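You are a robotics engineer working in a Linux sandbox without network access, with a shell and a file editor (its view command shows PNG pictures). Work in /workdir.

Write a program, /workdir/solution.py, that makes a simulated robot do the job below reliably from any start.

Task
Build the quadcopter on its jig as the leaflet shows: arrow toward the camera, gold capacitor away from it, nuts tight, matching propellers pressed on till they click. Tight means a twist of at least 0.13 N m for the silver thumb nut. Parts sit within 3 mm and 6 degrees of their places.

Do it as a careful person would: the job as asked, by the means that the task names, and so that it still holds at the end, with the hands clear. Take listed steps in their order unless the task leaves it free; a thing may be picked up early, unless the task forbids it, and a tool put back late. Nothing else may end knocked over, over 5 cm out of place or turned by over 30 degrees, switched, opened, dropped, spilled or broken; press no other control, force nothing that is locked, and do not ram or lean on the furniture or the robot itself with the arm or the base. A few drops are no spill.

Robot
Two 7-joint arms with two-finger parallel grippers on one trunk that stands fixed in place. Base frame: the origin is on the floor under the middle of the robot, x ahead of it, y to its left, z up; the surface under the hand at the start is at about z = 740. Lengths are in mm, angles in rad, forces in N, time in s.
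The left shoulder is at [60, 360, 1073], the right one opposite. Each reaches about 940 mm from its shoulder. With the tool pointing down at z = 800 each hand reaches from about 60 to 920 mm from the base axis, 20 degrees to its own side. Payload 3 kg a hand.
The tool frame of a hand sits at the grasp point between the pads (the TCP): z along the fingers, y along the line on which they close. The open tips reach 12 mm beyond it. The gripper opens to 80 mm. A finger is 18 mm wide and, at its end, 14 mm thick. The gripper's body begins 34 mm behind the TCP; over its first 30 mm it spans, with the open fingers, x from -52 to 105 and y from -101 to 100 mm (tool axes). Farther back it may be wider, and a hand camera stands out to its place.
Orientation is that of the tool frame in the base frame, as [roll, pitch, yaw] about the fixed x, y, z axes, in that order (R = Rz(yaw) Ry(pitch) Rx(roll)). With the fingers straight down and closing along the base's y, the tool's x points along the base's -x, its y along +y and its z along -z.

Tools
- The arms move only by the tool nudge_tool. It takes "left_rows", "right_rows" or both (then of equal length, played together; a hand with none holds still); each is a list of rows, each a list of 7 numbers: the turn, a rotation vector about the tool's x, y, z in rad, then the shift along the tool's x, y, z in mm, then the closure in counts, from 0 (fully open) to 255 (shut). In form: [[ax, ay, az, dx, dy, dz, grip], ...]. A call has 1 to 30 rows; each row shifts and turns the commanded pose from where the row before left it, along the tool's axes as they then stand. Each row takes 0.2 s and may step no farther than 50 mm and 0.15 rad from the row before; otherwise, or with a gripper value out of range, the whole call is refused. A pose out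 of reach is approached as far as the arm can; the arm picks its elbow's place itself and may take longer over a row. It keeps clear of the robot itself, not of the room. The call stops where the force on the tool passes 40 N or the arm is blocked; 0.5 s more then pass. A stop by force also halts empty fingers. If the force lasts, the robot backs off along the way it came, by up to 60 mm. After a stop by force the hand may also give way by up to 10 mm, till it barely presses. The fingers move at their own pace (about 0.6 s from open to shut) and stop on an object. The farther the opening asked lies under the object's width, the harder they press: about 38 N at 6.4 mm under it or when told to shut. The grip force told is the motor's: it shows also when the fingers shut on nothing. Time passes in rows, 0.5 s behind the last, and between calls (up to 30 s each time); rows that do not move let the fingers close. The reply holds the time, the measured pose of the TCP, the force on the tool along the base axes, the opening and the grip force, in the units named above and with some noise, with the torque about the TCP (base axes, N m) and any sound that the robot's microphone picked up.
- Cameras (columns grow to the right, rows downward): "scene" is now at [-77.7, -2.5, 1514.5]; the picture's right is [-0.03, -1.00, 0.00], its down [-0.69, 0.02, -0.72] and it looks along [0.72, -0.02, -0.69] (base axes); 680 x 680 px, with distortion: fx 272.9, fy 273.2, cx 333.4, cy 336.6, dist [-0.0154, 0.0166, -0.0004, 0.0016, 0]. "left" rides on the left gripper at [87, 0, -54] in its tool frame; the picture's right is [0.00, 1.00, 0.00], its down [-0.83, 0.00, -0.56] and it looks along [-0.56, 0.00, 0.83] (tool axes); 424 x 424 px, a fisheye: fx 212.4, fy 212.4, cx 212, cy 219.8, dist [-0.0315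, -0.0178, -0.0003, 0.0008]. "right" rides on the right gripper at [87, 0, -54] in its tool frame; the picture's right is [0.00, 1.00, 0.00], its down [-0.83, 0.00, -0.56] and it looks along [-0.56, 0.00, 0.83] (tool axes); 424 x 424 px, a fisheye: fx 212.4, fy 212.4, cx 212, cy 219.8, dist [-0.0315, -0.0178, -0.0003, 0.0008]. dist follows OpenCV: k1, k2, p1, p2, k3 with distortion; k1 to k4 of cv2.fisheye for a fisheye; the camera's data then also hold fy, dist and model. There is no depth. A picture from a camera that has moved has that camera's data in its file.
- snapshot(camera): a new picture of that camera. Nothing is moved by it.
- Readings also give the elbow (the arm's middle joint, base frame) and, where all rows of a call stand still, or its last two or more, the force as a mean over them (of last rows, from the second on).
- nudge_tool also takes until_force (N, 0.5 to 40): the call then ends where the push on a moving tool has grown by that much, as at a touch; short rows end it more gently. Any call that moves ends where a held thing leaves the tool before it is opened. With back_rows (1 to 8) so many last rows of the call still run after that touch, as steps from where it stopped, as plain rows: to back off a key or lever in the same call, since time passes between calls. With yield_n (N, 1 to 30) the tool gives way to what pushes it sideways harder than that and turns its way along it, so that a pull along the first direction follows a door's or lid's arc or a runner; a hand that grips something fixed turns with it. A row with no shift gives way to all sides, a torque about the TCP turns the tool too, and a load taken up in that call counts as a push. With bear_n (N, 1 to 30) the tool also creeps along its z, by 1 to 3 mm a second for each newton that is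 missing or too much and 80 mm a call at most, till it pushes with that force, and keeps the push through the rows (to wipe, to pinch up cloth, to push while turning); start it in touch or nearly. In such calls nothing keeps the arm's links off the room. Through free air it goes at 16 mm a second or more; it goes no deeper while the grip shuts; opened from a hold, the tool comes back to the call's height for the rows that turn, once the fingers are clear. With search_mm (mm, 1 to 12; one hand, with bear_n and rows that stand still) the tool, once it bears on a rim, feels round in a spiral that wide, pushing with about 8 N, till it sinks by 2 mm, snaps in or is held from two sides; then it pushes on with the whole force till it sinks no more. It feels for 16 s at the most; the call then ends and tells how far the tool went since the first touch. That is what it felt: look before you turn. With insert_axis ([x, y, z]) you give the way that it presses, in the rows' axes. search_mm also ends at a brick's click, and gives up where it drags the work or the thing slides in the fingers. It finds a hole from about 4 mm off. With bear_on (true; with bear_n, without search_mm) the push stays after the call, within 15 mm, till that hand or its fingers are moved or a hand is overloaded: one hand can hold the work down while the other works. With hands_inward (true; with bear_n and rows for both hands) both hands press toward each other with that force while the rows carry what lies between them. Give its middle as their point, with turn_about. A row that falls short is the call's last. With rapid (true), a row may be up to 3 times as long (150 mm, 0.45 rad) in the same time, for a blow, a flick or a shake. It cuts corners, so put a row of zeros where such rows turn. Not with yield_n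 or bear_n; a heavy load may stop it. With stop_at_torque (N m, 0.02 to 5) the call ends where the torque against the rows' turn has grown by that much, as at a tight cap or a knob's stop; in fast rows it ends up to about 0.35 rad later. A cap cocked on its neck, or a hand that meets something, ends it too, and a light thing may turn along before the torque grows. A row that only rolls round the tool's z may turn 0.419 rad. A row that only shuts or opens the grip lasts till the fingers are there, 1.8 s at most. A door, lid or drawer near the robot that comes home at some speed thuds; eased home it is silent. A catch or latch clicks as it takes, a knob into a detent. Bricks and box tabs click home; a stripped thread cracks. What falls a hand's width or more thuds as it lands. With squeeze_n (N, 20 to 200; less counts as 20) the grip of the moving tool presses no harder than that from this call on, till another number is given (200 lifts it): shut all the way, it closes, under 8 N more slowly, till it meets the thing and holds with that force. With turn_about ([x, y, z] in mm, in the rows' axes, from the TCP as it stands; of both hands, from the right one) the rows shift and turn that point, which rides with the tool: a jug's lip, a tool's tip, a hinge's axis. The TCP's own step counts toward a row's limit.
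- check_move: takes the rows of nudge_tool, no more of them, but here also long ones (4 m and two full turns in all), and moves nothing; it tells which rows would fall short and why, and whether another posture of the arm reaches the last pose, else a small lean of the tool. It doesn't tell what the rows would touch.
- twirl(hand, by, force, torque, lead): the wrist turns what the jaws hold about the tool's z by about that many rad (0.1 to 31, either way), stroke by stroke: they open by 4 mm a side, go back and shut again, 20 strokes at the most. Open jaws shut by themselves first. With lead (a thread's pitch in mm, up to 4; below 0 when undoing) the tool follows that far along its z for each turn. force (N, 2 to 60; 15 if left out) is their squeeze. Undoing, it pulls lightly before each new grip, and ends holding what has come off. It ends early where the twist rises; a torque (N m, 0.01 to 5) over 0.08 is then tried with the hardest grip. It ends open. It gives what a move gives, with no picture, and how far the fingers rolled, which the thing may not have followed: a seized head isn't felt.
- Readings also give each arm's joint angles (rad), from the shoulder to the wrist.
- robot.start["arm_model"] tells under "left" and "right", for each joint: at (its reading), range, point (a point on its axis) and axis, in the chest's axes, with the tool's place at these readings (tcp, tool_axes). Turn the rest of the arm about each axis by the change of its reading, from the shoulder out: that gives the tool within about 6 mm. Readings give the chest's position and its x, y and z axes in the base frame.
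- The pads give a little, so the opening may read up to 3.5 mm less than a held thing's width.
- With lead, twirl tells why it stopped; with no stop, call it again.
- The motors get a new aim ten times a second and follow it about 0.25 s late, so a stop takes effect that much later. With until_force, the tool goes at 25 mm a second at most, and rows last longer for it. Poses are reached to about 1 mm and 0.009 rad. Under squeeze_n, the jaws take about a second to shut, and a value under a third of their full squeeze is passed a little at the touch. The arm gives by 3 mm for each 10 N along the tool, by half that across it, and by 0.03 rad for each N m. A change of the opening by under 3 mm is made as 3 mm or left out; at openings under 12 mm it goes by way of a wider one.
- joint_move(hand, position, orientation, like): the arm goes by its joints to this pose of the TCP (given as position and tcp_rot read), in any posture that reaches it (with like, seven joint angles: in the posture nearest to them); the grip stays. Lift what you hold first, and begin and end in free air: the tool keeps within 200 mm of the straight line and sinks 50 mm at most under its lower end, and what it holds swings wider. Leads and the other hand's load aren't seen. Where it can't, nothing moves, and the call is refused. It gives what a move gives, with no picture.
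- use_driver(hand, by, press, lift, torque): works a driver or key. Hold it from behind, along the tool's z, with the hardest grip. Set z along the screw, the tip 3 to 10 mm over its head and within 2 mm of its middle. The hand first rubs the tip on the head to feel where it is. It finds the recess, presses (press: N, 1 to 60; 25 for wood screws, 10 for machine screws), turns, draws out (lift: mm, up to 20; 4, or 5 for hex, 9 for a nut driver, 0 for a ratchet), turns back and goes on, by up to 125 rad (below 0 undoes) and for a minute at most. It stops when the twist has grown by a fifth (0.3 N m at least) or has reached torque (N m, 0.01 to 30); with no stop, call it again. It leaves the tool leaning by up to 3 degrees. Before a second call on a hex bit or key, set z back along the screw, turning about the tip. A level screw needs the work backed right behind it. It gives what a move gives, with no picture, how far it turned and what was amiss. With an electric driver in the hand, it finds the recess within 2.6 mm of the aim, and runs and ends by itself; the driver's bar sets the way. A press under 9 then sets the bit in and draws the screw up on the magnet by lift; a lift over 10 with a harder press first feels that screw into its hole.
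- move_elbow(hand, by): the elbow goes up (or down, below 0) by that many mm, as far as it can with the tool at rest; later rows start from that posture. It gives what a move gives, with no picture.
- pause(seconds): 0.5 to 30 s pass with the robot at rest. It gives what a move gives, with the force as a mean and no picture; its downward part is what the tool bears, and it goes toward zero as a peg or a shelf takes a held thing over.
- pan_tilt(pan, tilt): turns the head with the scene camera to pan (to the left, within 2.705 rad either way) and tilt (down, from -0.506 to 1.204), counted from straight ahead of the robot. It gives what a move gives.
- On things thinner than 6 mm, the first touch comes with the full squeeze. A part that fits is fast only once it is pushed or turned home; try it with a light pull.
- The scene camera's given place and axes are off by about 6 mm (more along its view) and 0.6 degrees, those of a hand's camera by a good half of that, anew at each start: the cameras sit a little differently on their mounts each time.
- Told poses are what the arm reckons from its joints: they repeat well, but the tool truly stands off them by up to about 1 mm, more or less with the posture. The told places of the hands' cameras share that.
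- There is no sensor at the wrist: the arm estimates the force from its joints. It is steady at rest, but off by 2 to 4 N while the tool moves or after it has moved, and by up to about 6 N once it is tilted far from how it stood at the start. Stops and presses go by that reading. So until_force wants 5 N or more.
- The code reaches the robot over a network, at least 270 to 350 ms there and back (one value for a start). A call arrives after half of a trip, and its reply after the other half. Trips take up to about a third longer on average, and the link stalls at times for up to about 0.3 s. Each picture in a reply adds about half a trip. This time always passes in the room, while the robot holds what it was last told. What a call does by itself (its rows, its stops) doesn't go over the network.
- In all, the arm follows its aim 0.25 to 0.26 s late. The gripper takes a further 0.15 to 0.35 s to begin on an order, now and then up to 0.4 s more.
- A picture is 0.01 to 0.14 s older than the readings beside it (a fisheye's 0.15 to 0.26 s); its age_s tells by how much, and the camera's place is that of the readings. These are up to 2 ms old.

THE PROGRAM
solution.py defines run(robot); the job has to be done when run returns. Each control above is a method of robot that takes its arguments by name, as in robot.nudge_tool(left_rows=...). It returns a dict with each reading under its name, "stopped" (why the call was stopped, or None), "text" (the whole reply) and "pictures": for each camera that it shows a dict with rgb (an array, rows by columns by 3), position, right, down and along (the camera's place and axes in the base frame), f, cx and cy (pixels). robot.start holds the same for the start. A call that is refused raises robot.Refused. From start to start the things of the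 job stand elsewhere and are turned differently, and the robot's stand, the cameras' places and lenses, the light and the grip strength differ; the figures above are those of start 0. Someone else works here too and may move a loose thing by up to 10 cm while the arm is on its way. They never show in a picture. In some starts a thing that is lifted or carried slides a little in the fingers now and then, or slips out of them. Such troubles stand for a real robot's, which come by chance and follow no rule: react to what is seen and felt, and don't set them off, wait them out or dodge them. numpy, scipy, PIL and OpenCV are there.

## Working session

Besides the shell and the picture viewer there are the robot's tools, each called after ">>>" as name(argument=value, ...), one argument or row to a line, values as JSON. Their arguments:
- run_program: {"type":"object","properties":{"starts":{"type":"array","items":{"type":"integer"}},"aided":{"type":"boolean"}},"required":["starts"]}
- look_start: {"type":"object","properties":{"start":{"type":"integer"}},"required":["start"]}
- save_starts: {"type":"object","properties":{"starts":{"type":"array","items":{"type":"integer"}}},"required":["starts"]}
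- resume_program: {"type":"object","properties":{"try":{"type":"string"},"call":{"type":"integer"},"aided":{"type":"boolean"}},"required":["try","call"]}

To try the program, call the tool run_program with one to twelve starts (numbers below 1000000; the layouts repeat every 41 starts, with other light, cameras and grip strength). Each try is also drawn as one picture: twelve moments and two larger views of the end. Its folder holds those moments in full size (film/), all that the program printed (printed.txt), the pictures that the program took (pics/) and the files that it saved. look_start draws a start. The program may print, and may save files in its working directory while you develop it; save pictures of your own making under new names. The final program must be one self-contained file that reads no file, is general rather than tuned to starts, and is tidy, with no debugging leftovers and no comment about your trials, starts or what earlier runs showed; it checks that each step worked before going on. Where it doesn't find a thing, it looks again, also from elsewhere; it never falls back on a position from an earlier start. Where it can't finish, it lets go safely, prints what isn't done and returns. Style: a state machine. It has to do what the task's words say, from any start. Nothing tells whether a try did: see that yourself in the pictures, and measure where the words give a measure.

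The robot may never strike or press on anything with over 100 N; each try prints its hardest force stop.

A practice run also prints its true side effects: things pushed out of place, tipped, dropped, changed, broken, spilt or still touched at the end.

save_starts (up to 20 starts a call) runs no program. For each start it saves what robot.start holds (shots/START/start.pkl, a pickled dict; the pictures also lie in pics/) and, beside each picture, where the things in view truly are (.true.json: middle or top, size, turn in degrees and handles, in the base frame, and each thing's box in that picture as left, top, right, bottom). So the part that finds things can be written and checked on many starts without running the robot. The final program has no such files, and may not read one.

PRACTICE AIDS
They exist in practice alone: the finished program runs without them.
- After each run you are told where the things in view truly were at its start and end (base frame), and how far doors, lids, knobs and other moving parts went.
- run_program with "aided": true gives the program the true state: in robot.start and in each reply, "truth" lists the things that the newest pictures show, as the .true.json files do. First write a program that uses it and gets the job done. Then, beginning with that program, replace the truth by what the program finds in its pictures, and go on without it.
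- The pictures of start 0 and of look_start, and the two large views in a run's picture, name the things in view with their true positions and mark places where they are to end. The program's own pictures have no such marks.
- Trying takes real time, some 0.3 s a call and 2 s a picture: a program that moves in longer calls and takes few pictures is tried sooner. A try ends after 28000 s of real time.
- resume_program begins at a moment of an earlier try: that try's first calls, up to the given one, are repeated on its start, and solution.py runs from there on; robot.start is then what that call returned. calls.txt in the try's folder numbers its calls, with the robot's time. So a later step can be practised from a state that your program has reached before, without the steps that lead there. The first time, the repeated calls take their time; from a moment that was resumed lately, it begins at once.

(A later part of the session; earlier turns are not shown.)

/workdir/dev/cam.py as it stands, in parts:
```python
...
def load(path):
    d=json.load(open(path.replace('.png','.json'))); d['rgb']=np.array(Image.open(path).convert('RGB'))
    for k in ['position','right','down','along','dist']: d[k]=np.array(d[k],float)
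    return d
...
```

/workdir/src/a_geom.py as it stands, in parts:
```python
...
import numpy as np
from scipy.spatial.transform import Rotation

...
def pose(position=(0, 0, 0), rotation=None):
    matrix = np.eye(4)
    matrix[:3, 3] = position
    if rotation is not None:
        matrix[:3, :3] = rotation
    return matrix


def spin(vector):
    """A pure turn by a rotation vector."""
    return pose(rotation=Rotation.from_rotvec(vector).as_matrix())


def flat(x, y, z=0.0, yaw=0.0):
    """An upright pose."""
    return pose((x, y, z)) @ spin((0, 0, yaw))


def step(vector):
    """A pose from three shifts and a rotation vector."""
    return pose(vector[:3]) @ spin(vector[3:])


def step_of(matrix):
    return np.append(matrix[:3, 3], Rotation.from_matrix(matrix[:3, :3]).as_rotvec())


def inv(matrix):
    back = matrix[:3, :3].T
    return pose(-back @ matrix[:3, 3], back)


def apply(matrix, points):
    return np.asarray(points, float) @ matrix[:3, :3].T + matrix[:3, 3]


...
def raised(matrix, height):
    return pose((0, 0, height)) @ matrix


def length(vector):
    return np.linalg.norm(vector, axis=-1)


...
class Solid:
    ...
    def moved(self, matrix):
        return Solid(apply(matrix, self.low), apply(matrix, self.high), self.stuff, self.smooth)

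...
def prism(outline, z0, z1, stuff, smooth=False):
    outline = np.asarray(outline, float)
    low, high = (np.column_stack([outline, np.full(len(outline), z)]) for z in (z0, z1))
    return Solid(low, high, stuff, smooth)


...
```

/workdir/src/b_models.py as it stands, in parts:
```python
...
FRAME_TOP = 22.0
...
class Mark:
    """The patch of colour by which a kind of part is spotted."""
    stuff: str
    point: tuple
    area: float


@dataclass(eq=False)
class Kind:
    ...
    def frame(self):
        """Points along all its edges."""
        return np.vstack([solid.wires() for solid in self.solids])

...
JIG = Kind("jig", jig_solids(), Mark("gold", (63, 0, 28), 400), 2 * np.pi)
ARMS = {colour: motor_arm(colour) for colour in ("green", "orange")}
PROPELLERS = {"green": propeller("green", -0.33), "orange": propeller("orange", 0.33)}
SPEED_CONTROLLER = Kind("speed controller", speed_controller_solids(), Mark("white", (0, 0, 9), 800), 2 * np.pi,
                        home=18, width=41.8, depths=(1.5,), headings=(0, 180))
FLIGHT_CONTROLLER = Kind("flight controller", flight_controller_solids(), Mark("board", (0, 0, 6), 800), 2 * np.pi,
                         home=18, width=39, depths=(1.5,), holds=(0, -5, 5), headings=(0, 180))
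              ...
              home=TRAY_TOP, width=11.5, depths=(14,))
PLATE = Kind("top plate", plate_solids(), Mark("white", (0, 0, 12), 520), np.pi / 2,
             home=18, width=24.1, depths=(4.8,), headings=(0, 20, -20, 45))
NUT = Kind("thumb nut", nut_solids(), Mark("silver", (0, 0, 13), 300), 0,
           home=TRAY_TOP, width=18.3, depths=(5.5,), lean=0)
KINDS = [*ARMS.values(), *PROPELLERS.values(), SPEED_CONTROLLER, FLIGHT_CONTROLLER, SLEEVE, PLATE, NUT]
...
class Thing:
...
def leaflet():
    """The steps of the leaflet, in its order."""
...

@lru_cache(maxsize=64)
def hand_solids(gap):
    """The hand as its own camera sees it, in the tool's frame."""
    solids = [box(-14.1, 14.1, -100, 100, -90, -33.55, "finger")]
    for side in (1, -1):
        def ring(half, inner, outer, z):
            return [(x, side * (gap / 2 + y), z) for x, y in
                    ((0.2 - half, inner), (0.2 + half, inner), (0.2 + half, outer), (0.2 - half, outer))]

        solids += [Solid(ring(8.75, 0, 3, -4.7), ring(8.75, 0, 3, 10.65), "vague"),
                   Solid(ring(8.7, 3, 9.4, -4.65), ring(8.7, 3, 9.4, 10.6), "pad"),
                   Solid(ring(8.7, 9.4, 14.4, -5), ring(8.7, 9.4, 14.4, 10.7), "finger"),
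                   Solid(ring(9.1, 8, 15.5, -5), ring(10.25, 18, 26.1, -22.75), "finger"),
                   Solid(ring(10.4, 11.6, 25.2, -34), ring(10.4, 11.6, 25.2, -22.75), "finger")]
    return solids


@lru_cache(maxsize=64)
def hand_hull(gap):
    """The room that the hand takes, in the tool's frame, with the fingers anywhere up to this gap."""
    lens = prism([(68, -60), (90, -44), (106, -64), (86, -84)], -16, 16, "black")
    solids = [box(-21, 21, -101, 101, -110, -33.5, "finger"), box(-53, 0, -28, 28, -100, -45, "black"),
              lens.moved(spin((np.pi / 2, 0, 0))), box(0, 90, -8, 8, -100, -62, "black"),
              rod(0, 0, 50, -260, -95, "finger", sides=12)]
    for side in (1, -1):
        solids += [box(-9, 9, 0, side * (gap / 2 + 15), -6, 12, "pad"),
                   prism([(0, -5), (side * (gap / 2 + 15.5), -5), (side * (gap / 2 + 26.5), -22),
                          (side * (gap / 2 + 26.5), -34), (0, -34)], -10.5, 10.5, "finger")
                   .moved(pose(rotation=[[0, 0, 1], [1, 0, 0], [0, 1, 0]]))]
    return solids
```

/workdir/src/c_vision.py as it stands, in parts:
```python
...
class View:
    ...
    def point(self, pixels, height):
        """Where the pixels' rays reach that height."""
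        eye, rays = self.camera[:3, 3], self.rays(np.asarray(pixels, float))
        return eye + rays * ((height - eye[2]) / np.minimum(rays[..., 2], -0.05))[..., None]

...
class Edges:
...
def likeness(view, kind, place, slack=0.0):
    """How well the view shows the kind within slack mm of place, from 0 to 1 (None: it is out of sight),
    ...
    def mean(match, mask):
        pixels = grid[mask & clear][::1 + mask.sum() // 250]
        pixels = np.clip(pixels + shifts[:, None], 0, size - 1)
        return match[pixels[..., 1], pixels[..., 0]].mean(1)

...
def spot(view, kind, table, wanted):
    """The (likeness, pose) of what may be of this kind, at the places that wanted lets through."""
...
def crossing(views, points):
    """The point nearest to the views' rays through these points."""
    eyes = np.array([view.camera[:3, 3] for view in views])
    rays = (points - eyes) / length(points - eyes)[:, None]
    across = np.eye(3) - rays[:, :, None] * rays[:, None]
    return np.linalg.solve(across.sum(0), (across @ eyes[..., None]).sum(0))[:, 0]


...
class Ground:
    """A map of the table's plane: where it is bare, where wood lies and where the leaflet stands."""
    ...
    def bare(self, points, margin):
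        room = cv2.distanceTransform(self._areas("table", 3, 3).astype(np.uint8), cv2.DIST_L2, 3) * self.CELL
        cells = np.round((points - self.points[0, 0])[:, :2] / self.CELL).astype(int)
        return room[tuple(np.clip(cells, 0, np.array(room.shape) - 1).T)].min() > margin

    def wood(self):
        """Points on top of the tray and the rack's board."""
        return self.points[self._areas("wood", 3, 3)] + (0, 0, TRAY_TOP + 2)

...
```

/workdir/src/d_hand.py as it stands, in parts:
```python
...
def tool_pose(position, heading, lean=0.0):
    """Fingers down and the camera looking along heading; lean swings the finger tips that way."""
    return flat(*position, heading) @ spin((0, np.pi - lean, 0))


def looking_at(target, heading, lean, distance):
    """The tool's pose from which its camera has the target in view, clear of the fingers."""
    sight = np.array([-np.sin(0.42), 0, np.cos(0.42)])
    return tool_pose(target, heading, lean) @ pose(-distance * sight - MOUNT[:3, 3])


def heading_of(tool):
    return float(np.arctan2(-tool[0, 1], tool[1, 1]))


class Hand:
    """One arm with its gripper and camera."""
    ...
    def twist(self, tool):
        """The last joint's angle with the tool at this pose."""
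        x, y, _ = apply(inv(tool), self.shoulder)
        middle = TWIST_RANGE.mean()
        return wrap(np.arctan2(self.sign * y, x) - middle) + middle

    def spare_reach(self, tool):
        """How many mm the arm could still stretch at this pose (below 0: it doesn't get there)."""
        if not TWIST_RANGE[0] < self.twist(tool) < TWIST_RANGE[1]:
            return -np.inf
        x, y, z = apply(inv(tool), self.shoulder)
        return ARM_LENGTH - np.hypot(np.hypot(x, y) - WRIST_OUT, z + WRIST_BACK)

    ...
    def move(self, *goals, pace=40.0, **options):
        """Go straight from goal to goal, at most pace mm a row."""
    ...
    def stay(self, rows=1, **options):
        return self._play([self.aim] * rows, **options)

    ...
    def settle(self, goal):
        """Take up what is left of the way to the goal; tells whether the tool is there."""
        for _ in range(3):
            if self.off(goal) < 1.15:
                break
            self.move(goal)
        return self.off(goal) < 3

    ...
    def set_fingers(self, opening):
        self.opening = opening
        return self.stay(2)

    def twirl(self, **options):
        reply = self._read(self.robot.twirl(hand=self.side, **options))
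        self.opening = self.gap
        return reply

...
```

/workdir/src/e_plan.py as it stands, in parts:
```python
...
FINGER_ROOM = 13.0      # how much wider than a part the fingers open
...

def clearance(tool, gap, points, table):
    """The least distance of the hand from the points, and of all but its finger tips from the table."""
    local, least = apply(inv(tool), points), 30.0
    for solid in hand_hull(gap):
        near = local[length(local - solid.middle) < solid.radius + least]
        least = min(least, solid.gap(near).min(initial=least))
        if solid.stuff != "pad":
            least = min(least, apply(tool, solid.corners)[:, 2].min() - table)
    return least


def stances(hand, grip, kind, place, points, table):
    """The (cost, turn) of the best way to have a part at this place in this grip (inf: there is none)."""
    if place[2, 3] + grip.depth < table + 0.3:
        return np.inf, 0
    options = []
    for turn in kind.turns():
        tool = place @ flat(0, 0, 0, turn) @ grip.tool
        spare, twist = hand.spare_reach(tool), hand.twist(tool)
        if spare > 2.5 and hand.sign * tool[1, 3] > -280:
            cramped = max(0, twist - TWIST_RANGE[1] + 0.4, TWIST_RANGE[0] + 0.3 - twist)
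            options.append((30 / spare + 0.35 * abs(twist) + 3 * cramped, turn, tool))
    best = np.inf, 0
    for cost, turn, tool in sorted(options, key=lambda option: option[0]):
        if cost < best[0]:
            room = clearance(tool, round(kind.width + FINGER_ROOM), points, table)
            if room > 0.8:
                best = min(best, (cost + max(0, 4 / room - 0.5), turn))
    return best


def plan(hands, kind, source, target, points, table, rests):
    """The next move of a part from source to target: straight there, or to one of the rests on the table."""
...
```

```bash
cd /workdir; export OMP_NUM_THREADS=1; python3 - <<'E'
p='/workdir/src/b_models.py'
s=open(p).read()
a=s.index('@lru_cache(maxsize=64)\ndef hand_hull')
s=s[:a]+'''@lru_cache(maxsize=64)
def hand_hull(narrow, wide):
    """The room that the hand takes, in the tool's frame, with the fingers anywhere between two gaps."""
    lens = prism([(68, -60), (90, -44), (106, -64), (86, -84)], -16, 16, "black")
    solids = [box(-21, 21, -101, 101, -110, -33.5, "finger"), box(-53, 0, -28, 28, -100, -45, "black"),
              lens.moved(spin((np.pi / 2, 0, 0))), box(0, 90, -8, 8, -100, -62, "black"),
              rod(0, 0, 50, -260, -95, "finger", sides=12)]
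    for side in (1, -1):
        inner, outer = side * narrow / 2, side * (wide / 2 + 15.5)
        link = prism([(inner, -5), (outer, -5), (outer + 11 * side, -22), (outer + 11 * side, -34), (inner, -34)],
                     -10.5, 10.5, "finger")
        solids += [box(-9, 9, inner, outer, -6, 12, "pad"),
                   link.moved(pose(rotation=[[0, 0, 1], [1, 0, 0], [0, 1, 0]]))]
    return solids


'''
open(p,'w').write(s)
p='/workdir/src/e_plan.py'
s=open(p).read()
s=s.replace("def clearance(tool, gap, points, table):","def clearance(tool, gaps, points, table):").replace("hand_hull(gap)","hand_hull(*gaps)").replace("round(kind.width + FINGER_ROOM), points","(kind.width, kind.width + FINGER_ROOM), points")
open(p,'w').write(s)
E
cd dev; (timeout 570 python3 t_plan.py 0 20 > /tmp/a.txt 2>&1 &  timeout 570 python3 t_plan.py 20 40 > /tmp/b.txt 2>&1; wait); cat /tmp/a.txt /tmp/b.txt
```

```text
0 900 l12:8 r12:10 l0:2 l0:3 r4:5 r21:12 r12:5 r4:3 r0:2 r0:2 r4:3 r0:6>l0:3 r0:4 r0:1 r0:2 l16:8  NONE l0:3 l16:7 8s
1 900 l12:8 r12:9 l0:2 l0:3 r0:4 r21:8 r12:5 r4:3 r0:2 r0:2 r8:3 l0:6 r0:4 r0:1 r0:2 l21:10 l0:11>r16:8 l12:7 l12:5 8s
2 900 l12:8 r12:10 l0:2 l0:3 r0:4 r4:5 r12:5 r4:3 r0:1 r0:2 r0:2 r0:5>l0:3 r0:4 r0:1 r0:2 l16:9 l0:11>r16:9 l4:4 l26:13>l0:2 8s
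3 900 l12:8 r12:10 l0:2 l0:3 r0:4 r4:5 r12:5 r4:3 r0:2 r0:2 r0:2 l0:5 r0:4 r0:1 r0:2 l16:9 l26:19>r16:8 l36:19>r0:2 l4:3 9s
4 900 l12:8 r12:9 l0:2 l0:3 r0:5 r21:10 r12:5 r4:3 r0:2 r0:2 r4:3 r0:6>l0:3 r0:4 r0:1 r0:2 l16:9 l4:14>r16:8 l0:2 l16:7 9s
5 900 l12:8 l0:11>r12:8 l0:2 l0:3 r0:4 r21:8 r12:5 r4:3 r0:2 r0:2 r8:3 r0:5>l0:3 r0:4 r0:1 r0:2 l16:9  NONE l0:3 l16:7 7s
6 900 l12:8 l0:12>r12:8 l0:2 l0:2 r0:4 r16:6 r12:5 r4:3 r0:1 r0:2 r0:2 r0:5>l0:3 r0:4 r0:1 r0:2 l8:17>l16:8 l8:13>r16:8 l0:2 l8:4 9s
7 900 l12:8 l0:12>r12:8 l0:2 l0:3 r0:4 r12:6 r12:5 r4:3 r0:1 r0:2 r0:2 r0:5>l0:3 r0:4 r0:1 r0:2 l16:8 l12:16>r16:8 l0:3 l0:2 8s
8 900 l12:8 r12:9 l0:2 l0:3 r0:4 r4:4 r12:5 r4:3 r0:1 r0:2 r0:2 r0:5>l0:3 r0:4 r0:1 r0:2 l16:8 l12:15>r16:8 l12:8 l8:5 7s
9 900 l12:8 l0:11>r12:9 l0:2 l0:3 r0:4 r4:5 r12:5 r4:3 r0:1 r0:2 r0:2 r0:5>l0:3 r0:4 r0:1 r0:2 l21:9 l16:16>r16:8 l0:3 l0:2 8s
10 900 l12:8 r12:10 l0:2 l0:2 r0:4 r12:6 r12:5 r4:3 r0:2 r0:2 r8:3 r0:5>l0:3 r0:4 r0:1 r0:2  NONE l4:12>r16:8 l8:6 l0:2 7s
11 900 l12:8 r12:10 l0:2 l0:3 r0:4 r16:8 r12:5 r4:3 r0:2 r0:2 r0:2 r0:5>l0:3 r0:4 r0:1 r0:2 l16:9  NONE l0:2 l0:2 7s
12 900 l12:8 l0:11>r12:8 l0:2 l0:3 r0:4 r8:5 r12:5 r4:3 r0:1 r0:2 r4:3 r0:5>l0:3 r0:4 r0:1 r0:2 l16:9  NONE l0:3 l16:6 6s
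13 900 l12:8 l0:11>r12:8 l0:2 l0:3 r0:4 r16:7 r12:5 r4:3 r0:1 r0:2 r0:2 l0:8 r0:4 r0:1 r0:2 l0:12>l16:8 l26:18>r16:8 l16:7 l21:8 9s
14 900 l12:8 l0:11>r12:9 l0:2 l0:3 r0:4 r4:5 r12:5 r4:3 r0:1 r0:2 r0:2 l0:6 r0:4 r0:1 r0:2 l21:10 l8:13>r16:8 l16:7 l0:3 8s
15 900 l12:8 r12:9 l0:2 l0:3 r0:4 r4:4 r12:5 r4:3 r0:1 r0:2 r0:2 l0:6 r0:4 r0:1 r0:2 l16:8  NONE l0:2 l0:3 8s
16 900 l12:8 l0:11>r12:8 l0:2 l0:3 r0:4 r4:4 r12:5 r4:3 r0:1 r0:2 r0:2 r0:5>l0:3 r0:4 r0:1 r0:2 l16:8 l40:25>r16:8 l0:3 l0:2 9s
17 900 l12:8 l0:11>r12:9 l0:2 l0:3 r0:4 r12:6 r12:5 r4:3 r0:2 r0:2 r4:3 r0:5>l0:3 r0:4 r0:2 r0:2 l16:8 l0:12>r16:8 l0:3 l21:8 10s
18 900 l12:8 r12:10 l0:2 l0:3 r0:4 r21:8 r12:5 r4:3 r0:2 r0:2 r8:3 r0:5>l0:3 r0:4 r0:1 r0:2 l16:11 l21:17>r16:8 l16:7 l0:2 10s
19 900 l12:8 l0:12>r12:9 l0:2 l0:3 r0:4 r16:7 r12:5 r4:3 r0:1 r0:2 r0:2 r0:6>l0:3 r0:4 r0:1 r0:2 l0:13>l16:8 l12:15>r16:8 l0:2 l0:2 12s
20 900 l12:8 l0:11>r12:8 l0:2 l0:3 r0:4 r12:6 r12:5 r4:3 r0:2 r0:2 r0:2 r0:5>l0:3 r0:4 r0:1 r0:2 l16:9  NONE l0:4 l8:5 7s
21 900 l12:8 r12:11 l0:2 l0:3 r0:4 r16:7 r12:5 r4:3 r0:2 r0:2 r8:3 r0:5>l0:3 r0:4 r0:2 r0:2 l31:26>l16:8 l26:18>r16:8 l4:5 l21:9 9s
22 900 l12:8 r12:9 l0:2 l0:3 r0:5 r21:11 r12:5 r4:3 r0:2 r0:2 r0:2 r0:6>l0:3 r0:4 r0:2 r0:2 l16:8  NONE l21:9 l21:8 8s
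23 900 l12:8 r12:10 l0:2 l0:3 r0:4 r8:5 r12:5 r4:3 r0:1 r0:2 r0:2 r0:5>l0:3 r0:4 r0:1 r0:2 l16:8  NONE l0:3 l12:5 7s
24 900 l12:8 l0:11>r12:8 l0:2 l0:3 r0:4 r21:9 r12:5 r4:3 r0:2 r0:2 r8:4 r0:6>l0:3 r0:4 r0:1 r0:2 l31:25>l16:8 l0:14>r16:8 l0:3 l0:2 9s
25 900 l12:8 r12:9 l0:2 l0:3 r0:4 r4:4 r12:5 r4:3 r0:1 r0:2 r0:2 l0:8 r0:4 r0:1 r0:2 l16:9 l0:12>r16:9 l4:4 l12:5 7s
26 900 l12:8 l0:12>r12:8 l0:2 l0:3 r0:4 r12:6 r12:5 r4:3 r0:1 r0:2 r0:2 l0:8 r0:4 r0:1 r0:2 l16:9 l0:12>r16:9 l0:3 l8:4 9s
27 900 l12:8 l0:11>r12:8 l0:2 l0:3 r0:4 r16:7 r12:5 r4:3 r0:2 r0:2 r4:2 r0:5>l0:3 r0:4 r0:2 r0:2 l16:8 l8:13>r16:8 l0:2 l4:4 9s
28 900 l12:8 r12:9 l0:2 l0:3 r0:4 r21:8 r12:5 r4:3 r0:2 r0:2 r4:3 l0:6 r0:4 r0:1 r0:2 l16:8 l4:14>r16:8 l0:3 l4:3 9s
29 900 l12:8 r12:10 l0:2 l0:3 r0:4 r21:8 r12:5 r4:3 r0:2 r0:2 r4:3 r0:5>l0:3 r0:4 r0:2 r0:2 l16:8 l0:11>r16:8 l0:3 l0:2 8s
30 900 l12:8 l0:11>r12:8 l0:2 l0:3 r0:4 r16:7 r12:5 r4:3 r0:1 r0:2 r0:2 r0:5>l0:3 r0:4 r0:1 r0:2 l31:22>l16:8 l8:13>r16:8 l26:14>r0:2 l8:5 9s
31 900 l12:8 l0:12>r12:8 l0:2 l0:3 r0:4 r4:5 r12:5 r4:3 r0:1 r0:2 r0:2 r0:5>l0:3 r0:4 r0:1 r0:2 l4:14>l16:8 l31:21>r16:8 l21:9 l12:5 8s
32 900 l12:8 r12:9 l0:2 l0:3 r0:4 r4:4 r12:5 r4:3 r0:1 r0:2 r0:2 r0:5>l0:3 r0:4 r0:1 r0:2  NONE l21:17>r16:8 l12:6 l21:8 8s
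33 900 l12:8 r12:9 l0:2 l0:3 r0:4 r16:7 r12:5 r4:3 r0:2 r0:2 r0:2 r0:6>l0:3 r0:4 r0:1 r0:2 l21:10 l8:14>r16:8 l4:4 l16:7 9s
34 900 l12:8 l0:11>r12:8 l0:2 l0:3 r0:4 r21:8 r12:5 r4:3 r0:2 r0:2 r12:4 r0:6>l0:3 r0:4 r0:2 r0:2 l16:8 l0:11>r16:8 l36:18>r0:2 l0:2 9s
35 900 l12:8 l0:11>r12:8 l0:2 l0:3 r0:5 r21:10 r12:5 r4:3 r0:2 r0:2 r4:3 r0:6>l0:3 r0:4 r0:2 r0:2 l21:9  NONE l12:6 l4:3 10s
36 900 l12:8 r12:9 l0:2 l0:2 r0:4 r12:6 r12:5 r4:3 r0:1 r0:2 r0:2 r0:5>l0:3 r0:4 r0:1 r0:2 l21:12 l0:11>r16:8 l8:5 l12:5 10s
37 900 l12:8 r12:9 l0:2 l0:3 r4:5 r31:17>l0:3 r12:5 r4:3 r0:2 r0:2 r12:4 r0:6>l0:3 r0:4 r0:2 r0:2 l16:8 l8:13>r16:8 l0:2 l8:4 13s
38 900 l12:8 l0:12>r12:8 l0:2 l0:3 r0:4 r12:5 r12:5 r4:3 r0:1 r0:2 r0:2 r0:5>l0:3 r0:4 r0:1 r0:2 l16:9 l26:19>r16:8 l4:4 l8:4 10s
39 900 l12:8 r12:10 l0:2 l0:3 r0:4 r16:7 r12:5 r4:3 r0:1 r0:2 r0:2 r0:6>l0:3 r0:4 r0:1 r0:2  NONE l0:12>r16:8 l0:2 l0:2 10s
```

```bash
cd /workdir; cat > src/f_job.py <<'E'
# ---------------------------------------------------------------- the job

TABLE_GUESS = 740.0
CARRY_HEIGHT = 128.0            # of the tool over the table, on its way
HOVER = 5.0                     # of a part over the posts that take it
TOUCH = 7.0                     # N
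NUT_TORQUE, THREAD_PITCH = 0.2, 0.8
TRIES = 6
# Where to look, for the left hand and mirrored for the right: x, y, heading, lean.
VANTAGES = [(670, 290, 0, 0), (850, 270, 0, 0.4), (620, 60, 0, 0), (860, 90, 0, 0.4), (690, 500, 0, 0),
            (850, 480, 0, 0.4), (760, 200, -1.3, 0), (740, 380, 1.0, 0)]
# How to look at the jig while finding the camera's true place: heading, lean.
CALIBRATION_LOOKS = [(0, 0.45), (0, 0), (1.2, 0), (-1.2, 0.25), (-1.9, 0), (-3.0, -0.1)]


class Job:
    """The state machine. Each state is a method that returns the next one."""

    def __init__(self, robot):
        self.robot = robot
        self.hands = [Hand(robot, "left"), Hand(robot, "right")]
        self.steps = leaflet()
        self.table = TABLE_GUESS
        self.jig = self.ground = None
        self.loose = []
        self.step = self.thing = self.move = self.hand = None
        self.held = None        # the part's pose in the tool's frame
        self.seat = None        # where it is to go, as the hand that holds it sees it
        self.tries = 0

    def run(self):
        state = self.find_jig
        while state:
            state = state()

    # -------- what is known of the table

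    def fixed(self):
        return [thing for thing in [self.jig] + [step.part for step in self.steps] if thing]

    def scene(self, *without):
        return [(thing.place, thing.kind.solids) for thing in self.fixed() + self.loose if thing not in without]

    def obstacles(self, *without):
        things = [thing for thing in self.fixed() + self.loose if thing not in without]
        return np.vstack([apply(thing.place, thing.kind.frame) for thing in things]
                         + [self.ground.wood(), self.ground.leaflet(self.jig.place[0, 3] + 115)])

    def missing(self, kind):
        needed = sum(step.kind is kind and not step.part for step in self.steps)
        return needed - sum(thing.kind is kind for thing in self.loose)

    def look(self, hand):
        return hand.look([(thing.place, thing.kind.solids) for thing in self.fixed()])

    def take_in(self, view):
        """Drop the loose things that are gone from where the view shows, and add those not yet known."""
        def near(point):
            return length(point[:2] - view.camera[:2, 3]) < 1.4 * (view.camera[2, 3] - self.table)

        def new(point):
            return near(point) and all(length(apply(thing.place, thing.kind.mark.point) - point) > 22
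                                       for thing in self.loose)

        self.ground.add(view)
        for thing in [thing for thing in self.loose if near(thing.place[:3, 3])]:
            score = likeness(view, thing.kind, thing.place, slack=8)[0]
            if score is not None and score < 0.4:
                self.loose.remove(thing)
        found = [(score, Thing(kind, place)) for kind in KINDS if self.missing(kind)
                 for score, place in spot(view, kind, self.table, new) if score > kind.mark.likeness]
        for _, thing in sorted(found, key=lambda one: -one[0]):
            if self.missing(thing.kind) and new(apply(thing.place, thing.kind.mark.point)):
                self.loose.append(thing)

    # -------- moves that several states make

    def use(self, hand):
        """Send the other hand out of the way."""
        for other in self.hands:
            park = tool_pose((440, 540 * other.sign, self.table + 280), 0)
            if other is not hand and length((other.tool - park)[:3, 3]) > 20:
                other.travel(park, self.table + CARRY_HEIGHT)

    def travel(self, hand, goal):
        self.use(hand)
        return hand.travel(goal, self.table + CARRY_HEIGHT)

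    def overlook(self, hand, x, y, heading, lean):
        self.travel(hand, looking_at((x, y * hand.sign, self.table), heading * hand.sign, lean, 255))
        return self.look(hand)

    def is_free(self, hand, tool, obstacles):
        return hand.spare_reach(tool) > 3 and clearance(tool, (0, round(hand.opening)), obstacles, self.table) > 10

    def back_off(self):
        """Open the fingers a little, and lift the hand straight up."""
        hand = self.hand
        hand.set_fingers(self.thing.kind.width + FINGER_ROOM)
        hand.move(raised(hand.aim, 42), pace=14)
        self.held = None

    def retry(self, why):
        """Take the step up again from the start, with the hand empty."""
        print(f"{self.step.name}: {why}")
        self.tries += 1
        return self.choose_part if self.tries < TRIES else self.finish

    # -------- getting to know the place

    def find_jig(self):
        for vantage in [(750, 30, 0, 0.1)] + VANTAGES:
            for hand in self.hands:
                found = spot(self.overlook(hand, *vantage), JIG, self.table, lambda point: True)
                if found and found[0][0] > JIG.mark.likeness:
                    self.jig = Thing(JIG, found[0][1])
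                    return self.calibrate
        print("The jig is nowhere to be seen.")
        return self.finish

    def calibrate(self):
        places = []
        for hand in self.hands:
            views, result = [], None
            for distance in (165, 200):
                for heading, lean in CALIBRATION_LOOKS:
                    middle = self.jig.place[:3, 3] + (0, 0, FRAME_TOP)
                    if self.travel(hand, looking_at(middle, heading * hand.sign, lean, distance)):
                        views.append(hand.look())
                result = calibrate(views, self.jig.place)
                if result:
                    break
            if not result:
                print(f"The {hand.side} camera doesn't make out the jig.")
                return self.finish
            hand.mount, self.jig.place = result
            places.append(self.jig.place)
        self.jig.place = places[0] @ step(step_of(inv(places[0]) @ places[1]) / 2)
        self.table = self.jig.place[2, 3]
        self.ground = Ground(self.table)
        return self.survey

    def survey(self):
        for hand in self.hands[::-1]:
            for vantage in VANTAGES[2::-1]:
                self.take_in(self.overlook(hand, *vantage))
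        return self.next_step

    # -------- one part after the other

    def next_step(self):
        self.step = next((step for step in self.steps if not step.part), None)
        self.tries = 0
        return self.choose_part if self.step else self.finish

    def search(self):
        """Look from more and more places until a part of the wanted kind turns up."""
        kind = self.step.kind
        first = self.hand or self.hands[0]
        for vantage_set in (VANTAGES[:4], VANTAGES[4:]):
            for hand in sorted(self.hands, key=lambda hand: hand is not first):
                for vantage in vantage_set:
                    self.take_in(self.overlook(hand, *vantage))
                    if any(thing.kind is kind for thing in self.loose):
                        return self.choose_part
        print(f"No {kind.name} is to be seen.")
        return self.finish

    def rests(self, kind):
        """Bare places on the table to set a part down and take it anew, each with its cost."""
        middle = pose(-kind.frame.mean(0) * (1, 1, 0))
        spots = [(1 + abs(y) / 70 + abs(x + 150) / 50, self.jig.place @ flat(x, y, 0, yaw) @ middle)
                 for x in (-165, -145, -125) for y in (0, -30, 30, -70, 70, -140, 140)
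                 for yaw in np.arange(0, kind.period or 0.1, np.pi / 4)]
        others = cKDTree(self.obstacles(self.thing)[:, :2])
        spots = [(cost, place) for cost, place in sorted(spots, key=lambda spot: spot[0])
                 if others.query(apply(place, kind.frame)[:, :2])[0].min() > 14
                 and self.ground.bare(apply(place, kind.frame), 8)]
        return spots[:24]

    def target(self):
        return (self.step.base.part if self.step.base else self.jig).place @ self.step.seat

    def plan_for(self, thing):
        self.thing = thing
        return plan(self.hands, thing.kind, thing.place, self.target(), self.obstacles(thing), self.table,
                    self.rests(thing.kind))

    def choose_part(self):
        things = [thing for thing in self.loose if thing.kind is self.step.kind]
        if not things:
            return self.search
        for thing in sorted(things, key=lambda thing: length((thing.place - self.target())[:2, 3])):
            self.move = self.plan_for(thing)
            if self.move:
                self.hand = self.move.hand
                return self.measure_part
        self.loose = [thing for thing in self.loose if thing not in things]
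        return self.retry("no way to take the part where it lies")

    def pick_pose(self):
        return self.thing.place @ flat(0, 0, 0, self.move.pick_turn) @ self.move.grip.tool

    def measure_part(self):
        """Look at the part from two sides, the second time from right over the grip."""
        hand, thing, kind = self.hand, self.thing, self.thing.kind
        hand.opening = kind.width + FINGER_ROOM
        planned, obstacles = self.pick_pose(), self.obstacles()
        above = raised(planned, 45)
        level = flat(0, 0, 0, heading_of(above))
        aside = [pose(apply(level, shift)) @ above for shift in
                 ((70, 0, 20), (50, 0, 45), (0, 60, 15), (0, -60, 15), (-15, 60, 40), (-15, -60, 40), (-50, 0, 20))]
        aside = next((tool for tool in aside if self.is_free(hand, tool, obstacles)), raised(above, 60))
        self.travel(hand, aside)
        views = [self.look(hand)]
        hand.move(pose((*above[:2, 3], aside[2, 3]), above[:3, :3]), above)
        views.append(self.look(hand))
        seen = [likeness(view, kind, thing.place, slack=14) for view in views]
        agreed = 0
        if all(score is not None and score > 0.35 for score, _ in seen):
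            mark = crossing(views, np.array([apply(place, kind.mark.point) for _, place in seen]))
            place = pose(mark - apply(thing.place, kind.mark.point)) @ thing.place
            place, agreed = refine(views, place, kind.solids, self.scene(thing),
                                   [4, 4, 4, 1e-4, 1e-4, 0.1 if kind.period else 1e-4], (8, 6, 4, 2.5, 2))
        if agreed < 0.45:
            self.loose.remove(thing)
            self.take_in(views[0])
            return self.retry("the part isn't where it was seen")
        thing.place = place
        if np.abs(step_of(inv(planned) @ self.pick_pose()) / ([6] * 3 + [0.12] * 3)).max() > 1:
            return self.retry("the part lies differently than it seemed")
        return self.grasp

    def grasp(self):
        hand, thing, kind = self.hand, self.thing, self.thing.kind
        pick = self.pick_pose()
        hand.move(raised(pick, 40))
        blocked = hand.move(raised(pick, 14), pace=5, until_force=TOUCH)["stopped"]
        blocked = blocked or hand.move(pick, pace=2.5, until_force=TOUCH)["stopped"]
        if blocked and hand.tool[2, 3] > pick[2, 3] + 1.5:
            self.back_off()
            return self.retry("the fingers met something on their way down")
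        hand.settle(pick)
        hand.set_fingers(SHUT)
        if abs(hand.gap - kind.width + 1) > 3:
            self.back_off()
            return self.retry("the fingers didn't close on the part as they should")
        self.held = inv(hand.tool) @ thing.place @ flat(0, 0, 0, self.move.pick_turn)
        self.held[1, 3] = inv(self.move.grip.tool)[1, 3]
        self.loose.remove(thing)
        hand.move(raised(pick, 12), pace=4)
        return self.set_down if self.move.rest is not None else self.carry

    def holding(self, place):
        """The tool's pose that has the held part at this place."""
        return place @ flat(0, 0, 0, self.move.put_turn) @ inv(self.held)

    def check_hold(self, view):
        """Whether the view shows the part in the fingers; its pose there is brought up to date."""
        kind = self.thing.kind
        spreads = [0.3, 0.5, 0.3, 0.01, 0.01, 0.02]
        pivot = inv(self.move.grip.tool)
        place, agreed = refine([view], view.tool @ self.held, kind.solids, [], spreads, (5, 3, 2))
        self.held = inv(view.tool) @ place
        return agreed > 0.45

    def set_down(self):
        hand, rest = self.hand, self.move.rest
        self.travel(hand, raised(self.holding(rest), 14))
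        self.check_hold(self.look(hand))
        hand.move(raised(self.holding(rest), -2), pace=1, until_force=TOUCH)
        self.thing.place = rest @ flat(0, 0, 0, self.move.put_turn)
        self.loose.append(self.thing)
        self.back_off()
        return self.choose_part

    def carry(self):
        self.seat = self.target()
        self.travel(self.hand, raised(self.holding(self.seat), self.step.post + HOVER))
        return self.align

    def align(self):
        """Put the part right over its posts, by a picture that shows both."""
        hand, step_ = self.hand, self.step
        base = step_.base.part if step_.base else self.jig
        view = self.look(hand)
        self.check_hold(view)
        others = self.scene(base) + [(view.tool @ self.held, self.thing.kind.solids)]
        place, agreed = refine([view], base.place, base.kind.solids, others, [0.4] * 3 + [0.001] * 3, (4, 2.5, 2))
        self.seat = place @ step_.seat
        hover = raised(self.holding(self.seat), step_.post + HOVER)
        hand.move(hover)
        hand.settle(hover)
        return self.insert

    def above_seat(self):
        return (self.hand.tool @ self.held)[2, 3] - self.seat[2, 3]

    def insert(self):
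        hand = self.hand
        hand.move(raised(self.holding(self.seat), -2), pace=1.5, until_force=TOUCH)
        if self.step.kind is NUT:
            return self.tighten
        if self.step.base:
            return self.press_home
        if self.above_seat() > 1.5:
            hand.stay(2, bear_n=10, search_mm=3)
        return self.let_go

    def tighten(self):
        for _ in range(3):
            reply = self.hand.twirl(by=31, force=15, torque=NUT_TORQUE, lead=THREAD_PITCH)
            if reply["stopped"]:
                break
        return self.let_go

    def press_home(self):
        self.hand.move(raised(self.holding(self.seat), -6), pace=1, until_force=25)
        return self.let_go

    def let_go(self):
        kind = self.thing.kind
        self.back_off()
        view = self.look(self.hand)
        spreads = [0.4, 2, 2, 0.01, 0.01, 0.02] if kind in ARMS.values() else [0.4, 0.4, 3, 0.01, 0.01, 0.02]
        place, agreed = refine([view], self.seat, kind.solids, self.scene(), spreads)
        self.thing.place = place
        self.step.part = self.thing
        return self.next_step

    def finish(self):
        self.use(None)
        undone = [step.name for step in self.steps if not step.part]
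        print("Not done: " + ", ".join(undone) if undone else "The quadcopter is built.")
        return None


def run(robot):
    Job(robot).run()
E
python3 - <<'E'
p='/workdir/src/a_geom.py'
s=open(p).read()
s=s.replace("from scipy.spatial.transform","from scipy.spatial import cKDTree\nfrom scipy.spatial.transform")
open(p,'w').write(s)
p='/workdir/src/b_models.py'
s=open(p).read()
s=s.replace("    area: float\n","    area: float\n    likeness: float = 0.55      # the least that the whole part has to show\n")
s=s.replace('Mark("white", (0, 0, 9), 800)','Mark("white", (0, 0, 9), 800, 0.52)').replace('Mark("board", (0, 0, 6), 800)','Mark("board", (0, 0, 6), 800, 0.45)').replace('Mark("white", (0, 0, 12), 520)','Mark("white", (0, 0, 12), 520, 0.7)').replace('Mark("silver", (0, 0, 13), 300)','Mark("silver", (0, 0, 13), 300, 0.7)')
open(p,'w').write(s)
E
cat > dev/hooks.py <<'E'


# ======== development hooks
import pickle, time, os, sys
np.set_printoptions(precision=2, suppress=True, linewidth=200)
CFG = dict(stop=None, resume=None, skip=[], only=None)
#CFG#
_LOG = open('log.txt', 'w')
def dbg(*a):
    print(*a, file=_LOG, flush=True)
def fmt(m):
    v = step_of(m); return np.r_[v[:3], np.degrees(v[3:])]
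class Spy:
    def __init__(s, robot):
        s.r = robot; s.start = robot.start; s.n = CFG.get('call0', 0); s.truth = robot.start.get('truth'); s.pics = []
    def __getattr__(s, name):
        f = getattr(s.r, name)
        if not callable(f) or isinstance(f, type): return f
        def call(**k):
            r = f(**k); s.n += 1
            if 'truth' in r: s.truth = r['truth']
            if name == 'snapshot':
                s.last = (s.n, r['pictures'][k['camera']])
                return r
            side = k.get('hand') or ('left' if 'left_rows' in k else 'right')
            extra = {a: b for a, b in r.items() if a not in ('text', 'pictures', 'truth', 'clock', 'chest position', 'chest axes', 'head pan, tilt', 'arm_model') and not a.startswith(('left_', 'right_')) and 'joints allow' not in a and b is not None}
            opts = {a: b for a, b in k.items() if not a.endswith('_rows')}
            if opts or extra or CFG.get('verbose'):
                dbg(f'   #{s.n} t{r.get("clock")} {name} {opts} -> p{r.get(side+"_position")} F{r.get(side+"_force")} M{r.get(side+"_moment")} g{r.get(side+"_finger_gap")}', {a: str(b)[:(60 if 'as much as was asked' in str(b) else 400)] for a, b in extra.items()})
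            return r
        return call
_refine = refine
def refine(views, place, solids, others, spreads, reaches=(6, 4, 2.5, 2)):
    out, agreed = _refine(views, place, solids, others, spreads, reaches)
    name = [k.name for k in KINDS + [JIG] if k.solids is solids]
    dbg('   refine', name, [getattr(v, 'n', 0) for v in views], 'd', fmt(inv(place) @ out), 'at', fmt(out)[[0, 1, 2, 5]], f'agreed {agreed:.2f}')
    _FITS.append(dict(views=[(getattr(v, 'n', 0), v.camera, v.tool, getattr(v, 'gap', 80)) for v in views], place=place, out=out, kind=name, spreads=spreads, agreed=agreed,
                      others=[(p, [k.name for k in KINDS + [JIG] if k.solids is s]) for p, s in others]))
    return out, agreed
_FITS = []
_look = Hand.look
def look(self, fixed=()):
    v = _look(self, fixed); v.n = self.robot.last[0]; v.gap = self.gap
    _VIEWS.append((v.n, self.side, self.gap, self.mount))
    return v
_VIEWS = []
Hand.look = look
class Pk(pickle.Pickler):
    def persistent_id(s, o):
        if isinstance(o, Kind): return ('kind', o.name)
        if isinstance(o, Spy): return ('robot',)
        if isinstance(o, type) and o.__name__ in ('Job', 'Hand', 'Thing', 'Step', 'Ground', 'Move', 'Grip', 'View', 'Solid'): return ('class', o.__name__)
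class Up(pickle.Unpickler):
    def persistent_load(s, i):
        if i[0] == 'kind': return [k for k in KINDS + [JIG] if k.name == i[1]][0]
        if i[0] == 'robot': return s.robot
        return globals()[i[1]]
def save(job, state, path):
    def plain(o):
        return o
    with open(path, 'wb') as f: Pk(f).dump((job, state))
def run(robot):
    spy = Spy(robot); t0 = time.time()
    if CFG['resume']:
        u = Up(open(CFG['resume'], 'rb')); u.robot = spy; job, name = u.load(); state = getattr(job, name)
        for old, new in zip(job.steps, leaflet()):
            if old.name == new.name: old.seat, old.post = new.seat, new.post
    else:
        job = Job(spy); state = job.find_jig
    os.makedirs('states', exist_ok=True)
    try:
        while state:
            name = state.__name__
            dbg(f'[{spy.n}] {name} {job.step.name if job.step else ""} ({time.time()-t0:.0f}s)')
            if name in ('next_step', 'align', 'insert', 'tighten', 'press_home', 'choose_part', 'let_go'): save(job, name, f'states/{spy.n}_{name}.pkl')
            if CFG['stop'] and eval(CFG['stop']): break
            state = state()
            if name == 'calibrate':
                for h in job.hands: dbg('   mount', fmt(inv(MOUNT) @ h.mount))
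                dbg('   jig', fmt(job.jig.place))
            if name == 'survey':
                for t in job.loose: dbg('   ', t.kind.name, fmt(t.place)[[0, 1, 2, 5]])
                if CFG['only']: job.steps = [s for s in job.steps if any(o in s.name for o in CFG['only'])]
            if name == 'choose_part' and job.move:
                m = job.move; dbg('   plan', m.hand.side, 'grip', fmt(inv(tool_pose((0,0,0),0)) @ m.grip.tool), f'cost {m.cost:.1f}', 'rest' if m.rest is not None else '', f'twist {np.degrees(m.hand.twist(job.pick_pose())):.0f} spare {m.hand.spare_reach(job.pick_pose()):.0f}')
            if name == 'grasp' and job.held is not None: dbg('   held', fmt(job.held @ job.move.grip.tool), 'gap', job.hand.gap)
            if name in ('align', 'insert', 'press_home', 'tighten') and job.held is not None: dbg('   part vs seat', fmt(inv(job.seat @ flat(0, 0, 0, job.move.put_turn)) @ job.hand.tool @ job.held))
    finally:
        pickle.dump((_FITS, _VIEWS), open('fits.pkl', 'wb'))
E
cat > dev/mk.sh <<'E'
#!/bin/bash
# usage: mk.sh 'python code that updates CFG'
cd /workdir
cat src/*.py > solution.py
if [ "$1" != "final" ]; then python3 - "$1" <<'P'
import sys
open('/workdir/solution.py','a').write(open('/workdir/dev/hooks.py').read().replace('#CFG#',sys.argv[1]))
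P
fi
python3 -m py_compile solution.py && rm -rf __pycache__
E
chmod +x dev/mk.sh; dev/mk.sh "CFG['stop']='name==\"next_step\" and job.steps[5].part is not None'"
```

```text
(no output)
```

>>> run_program(
  starts=[8],
)

```text
start 8: the program ran to its end; ended at 404 s after 191 calls; force stops 0; side effects: none; picture: runs/010_start8/film.png
truly, at the start (base frame, mm): orange motor arm middle [662.0, 367.0, 778.0], turned -10.0 degrees; green motor arm middle [651.0, 308.0, 778.0], turned -10.0 degrees; orange motor arm middle [631.0, 190.0, 778.0], turned -10.0 degrees; green motor arm middle [641.0, 249.0, 778.0], turned -10.0 degrees; speed controller middle [757.0, -272.0, 763.0], turned -96.0 degrees; flight controller middle [842.0, -280.0, 763.0], turned -96.0 degrees; top plate middle [790.0, -401.0, 765.0], turned -96.0 degrees; red sleeve middle [675.0, -249.0, 763.0], turned -96.0 degrees; red sleeve middle [669.0, -308.0, 763.0], turned -96.0 degrees; red sleeve middle [663.0, -368.0, 763.0], turned -96.0 degrees; red sleeve middle [657.0, -428.0, 763.0], turned -96.0 degrees; small orange propeller middle [863.0, 323.0, 750.0], turned 2.0 degrees; small green propeller middle [844.0, 361.0, 750.0], turned 0.0 degrees; small orange propeller middle [873.0, 264.0, 750.0], turned 0.0 degrees; small green propeller middle [829.0, 195.0, 750.0], turned 7.0 degrees; silver thumb nut middle [610.0, -242.0, 755.0], turned 174.0 degrees
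truly, at the end (base frame, mm): orange motor arm middle [696.0, 53.0, 779.0], turned 135.0 degrees; green motor arm middle [696.0, -54.0, 779.0], turned -135.0 degrees; orange motor arm middle [594.0, 204.0, 779.0], turned -24.0 degrees; green motor arm middle [804.0, 53.0, 779.0], turned 44.0 degrees; speed controller middle [754.0, -1.0, 774.0], turned -90.0 degrees; flight controller middle [751.0, 0.0, 783.0], turned -90.0 degrees; top plate middle [790.0, -401.0, 765.0], turned -96.0 degrees; red sleeve middle [675.0, -249.0, 763.0], turned -96.0 degrees; red sleeve middle [669.0, -308.0, 763.0], turned -96.0 degrees; red sleeve middle [663.0, -368.0, 763.0], turned -96.0 degrees; red sleeve middle [657.0, -428.0, 763.0], turned -96.0 degrees; small orange propeller middle [863.0, 323.0, 750.0], turned 2.0 degrees; small green propeller middle [844.0, 361.0, 750.0], turned 0.0 degrees; small orange propeller middle [873.0, 264.0, 750.0], turned 0.0 degrees; small green propeller middle [829.0, 195.0, 750.0], turned 7.0 degrees; silver thumb nut middle [610.0, -242.0, 755.0], turned 174.0 degrees
```

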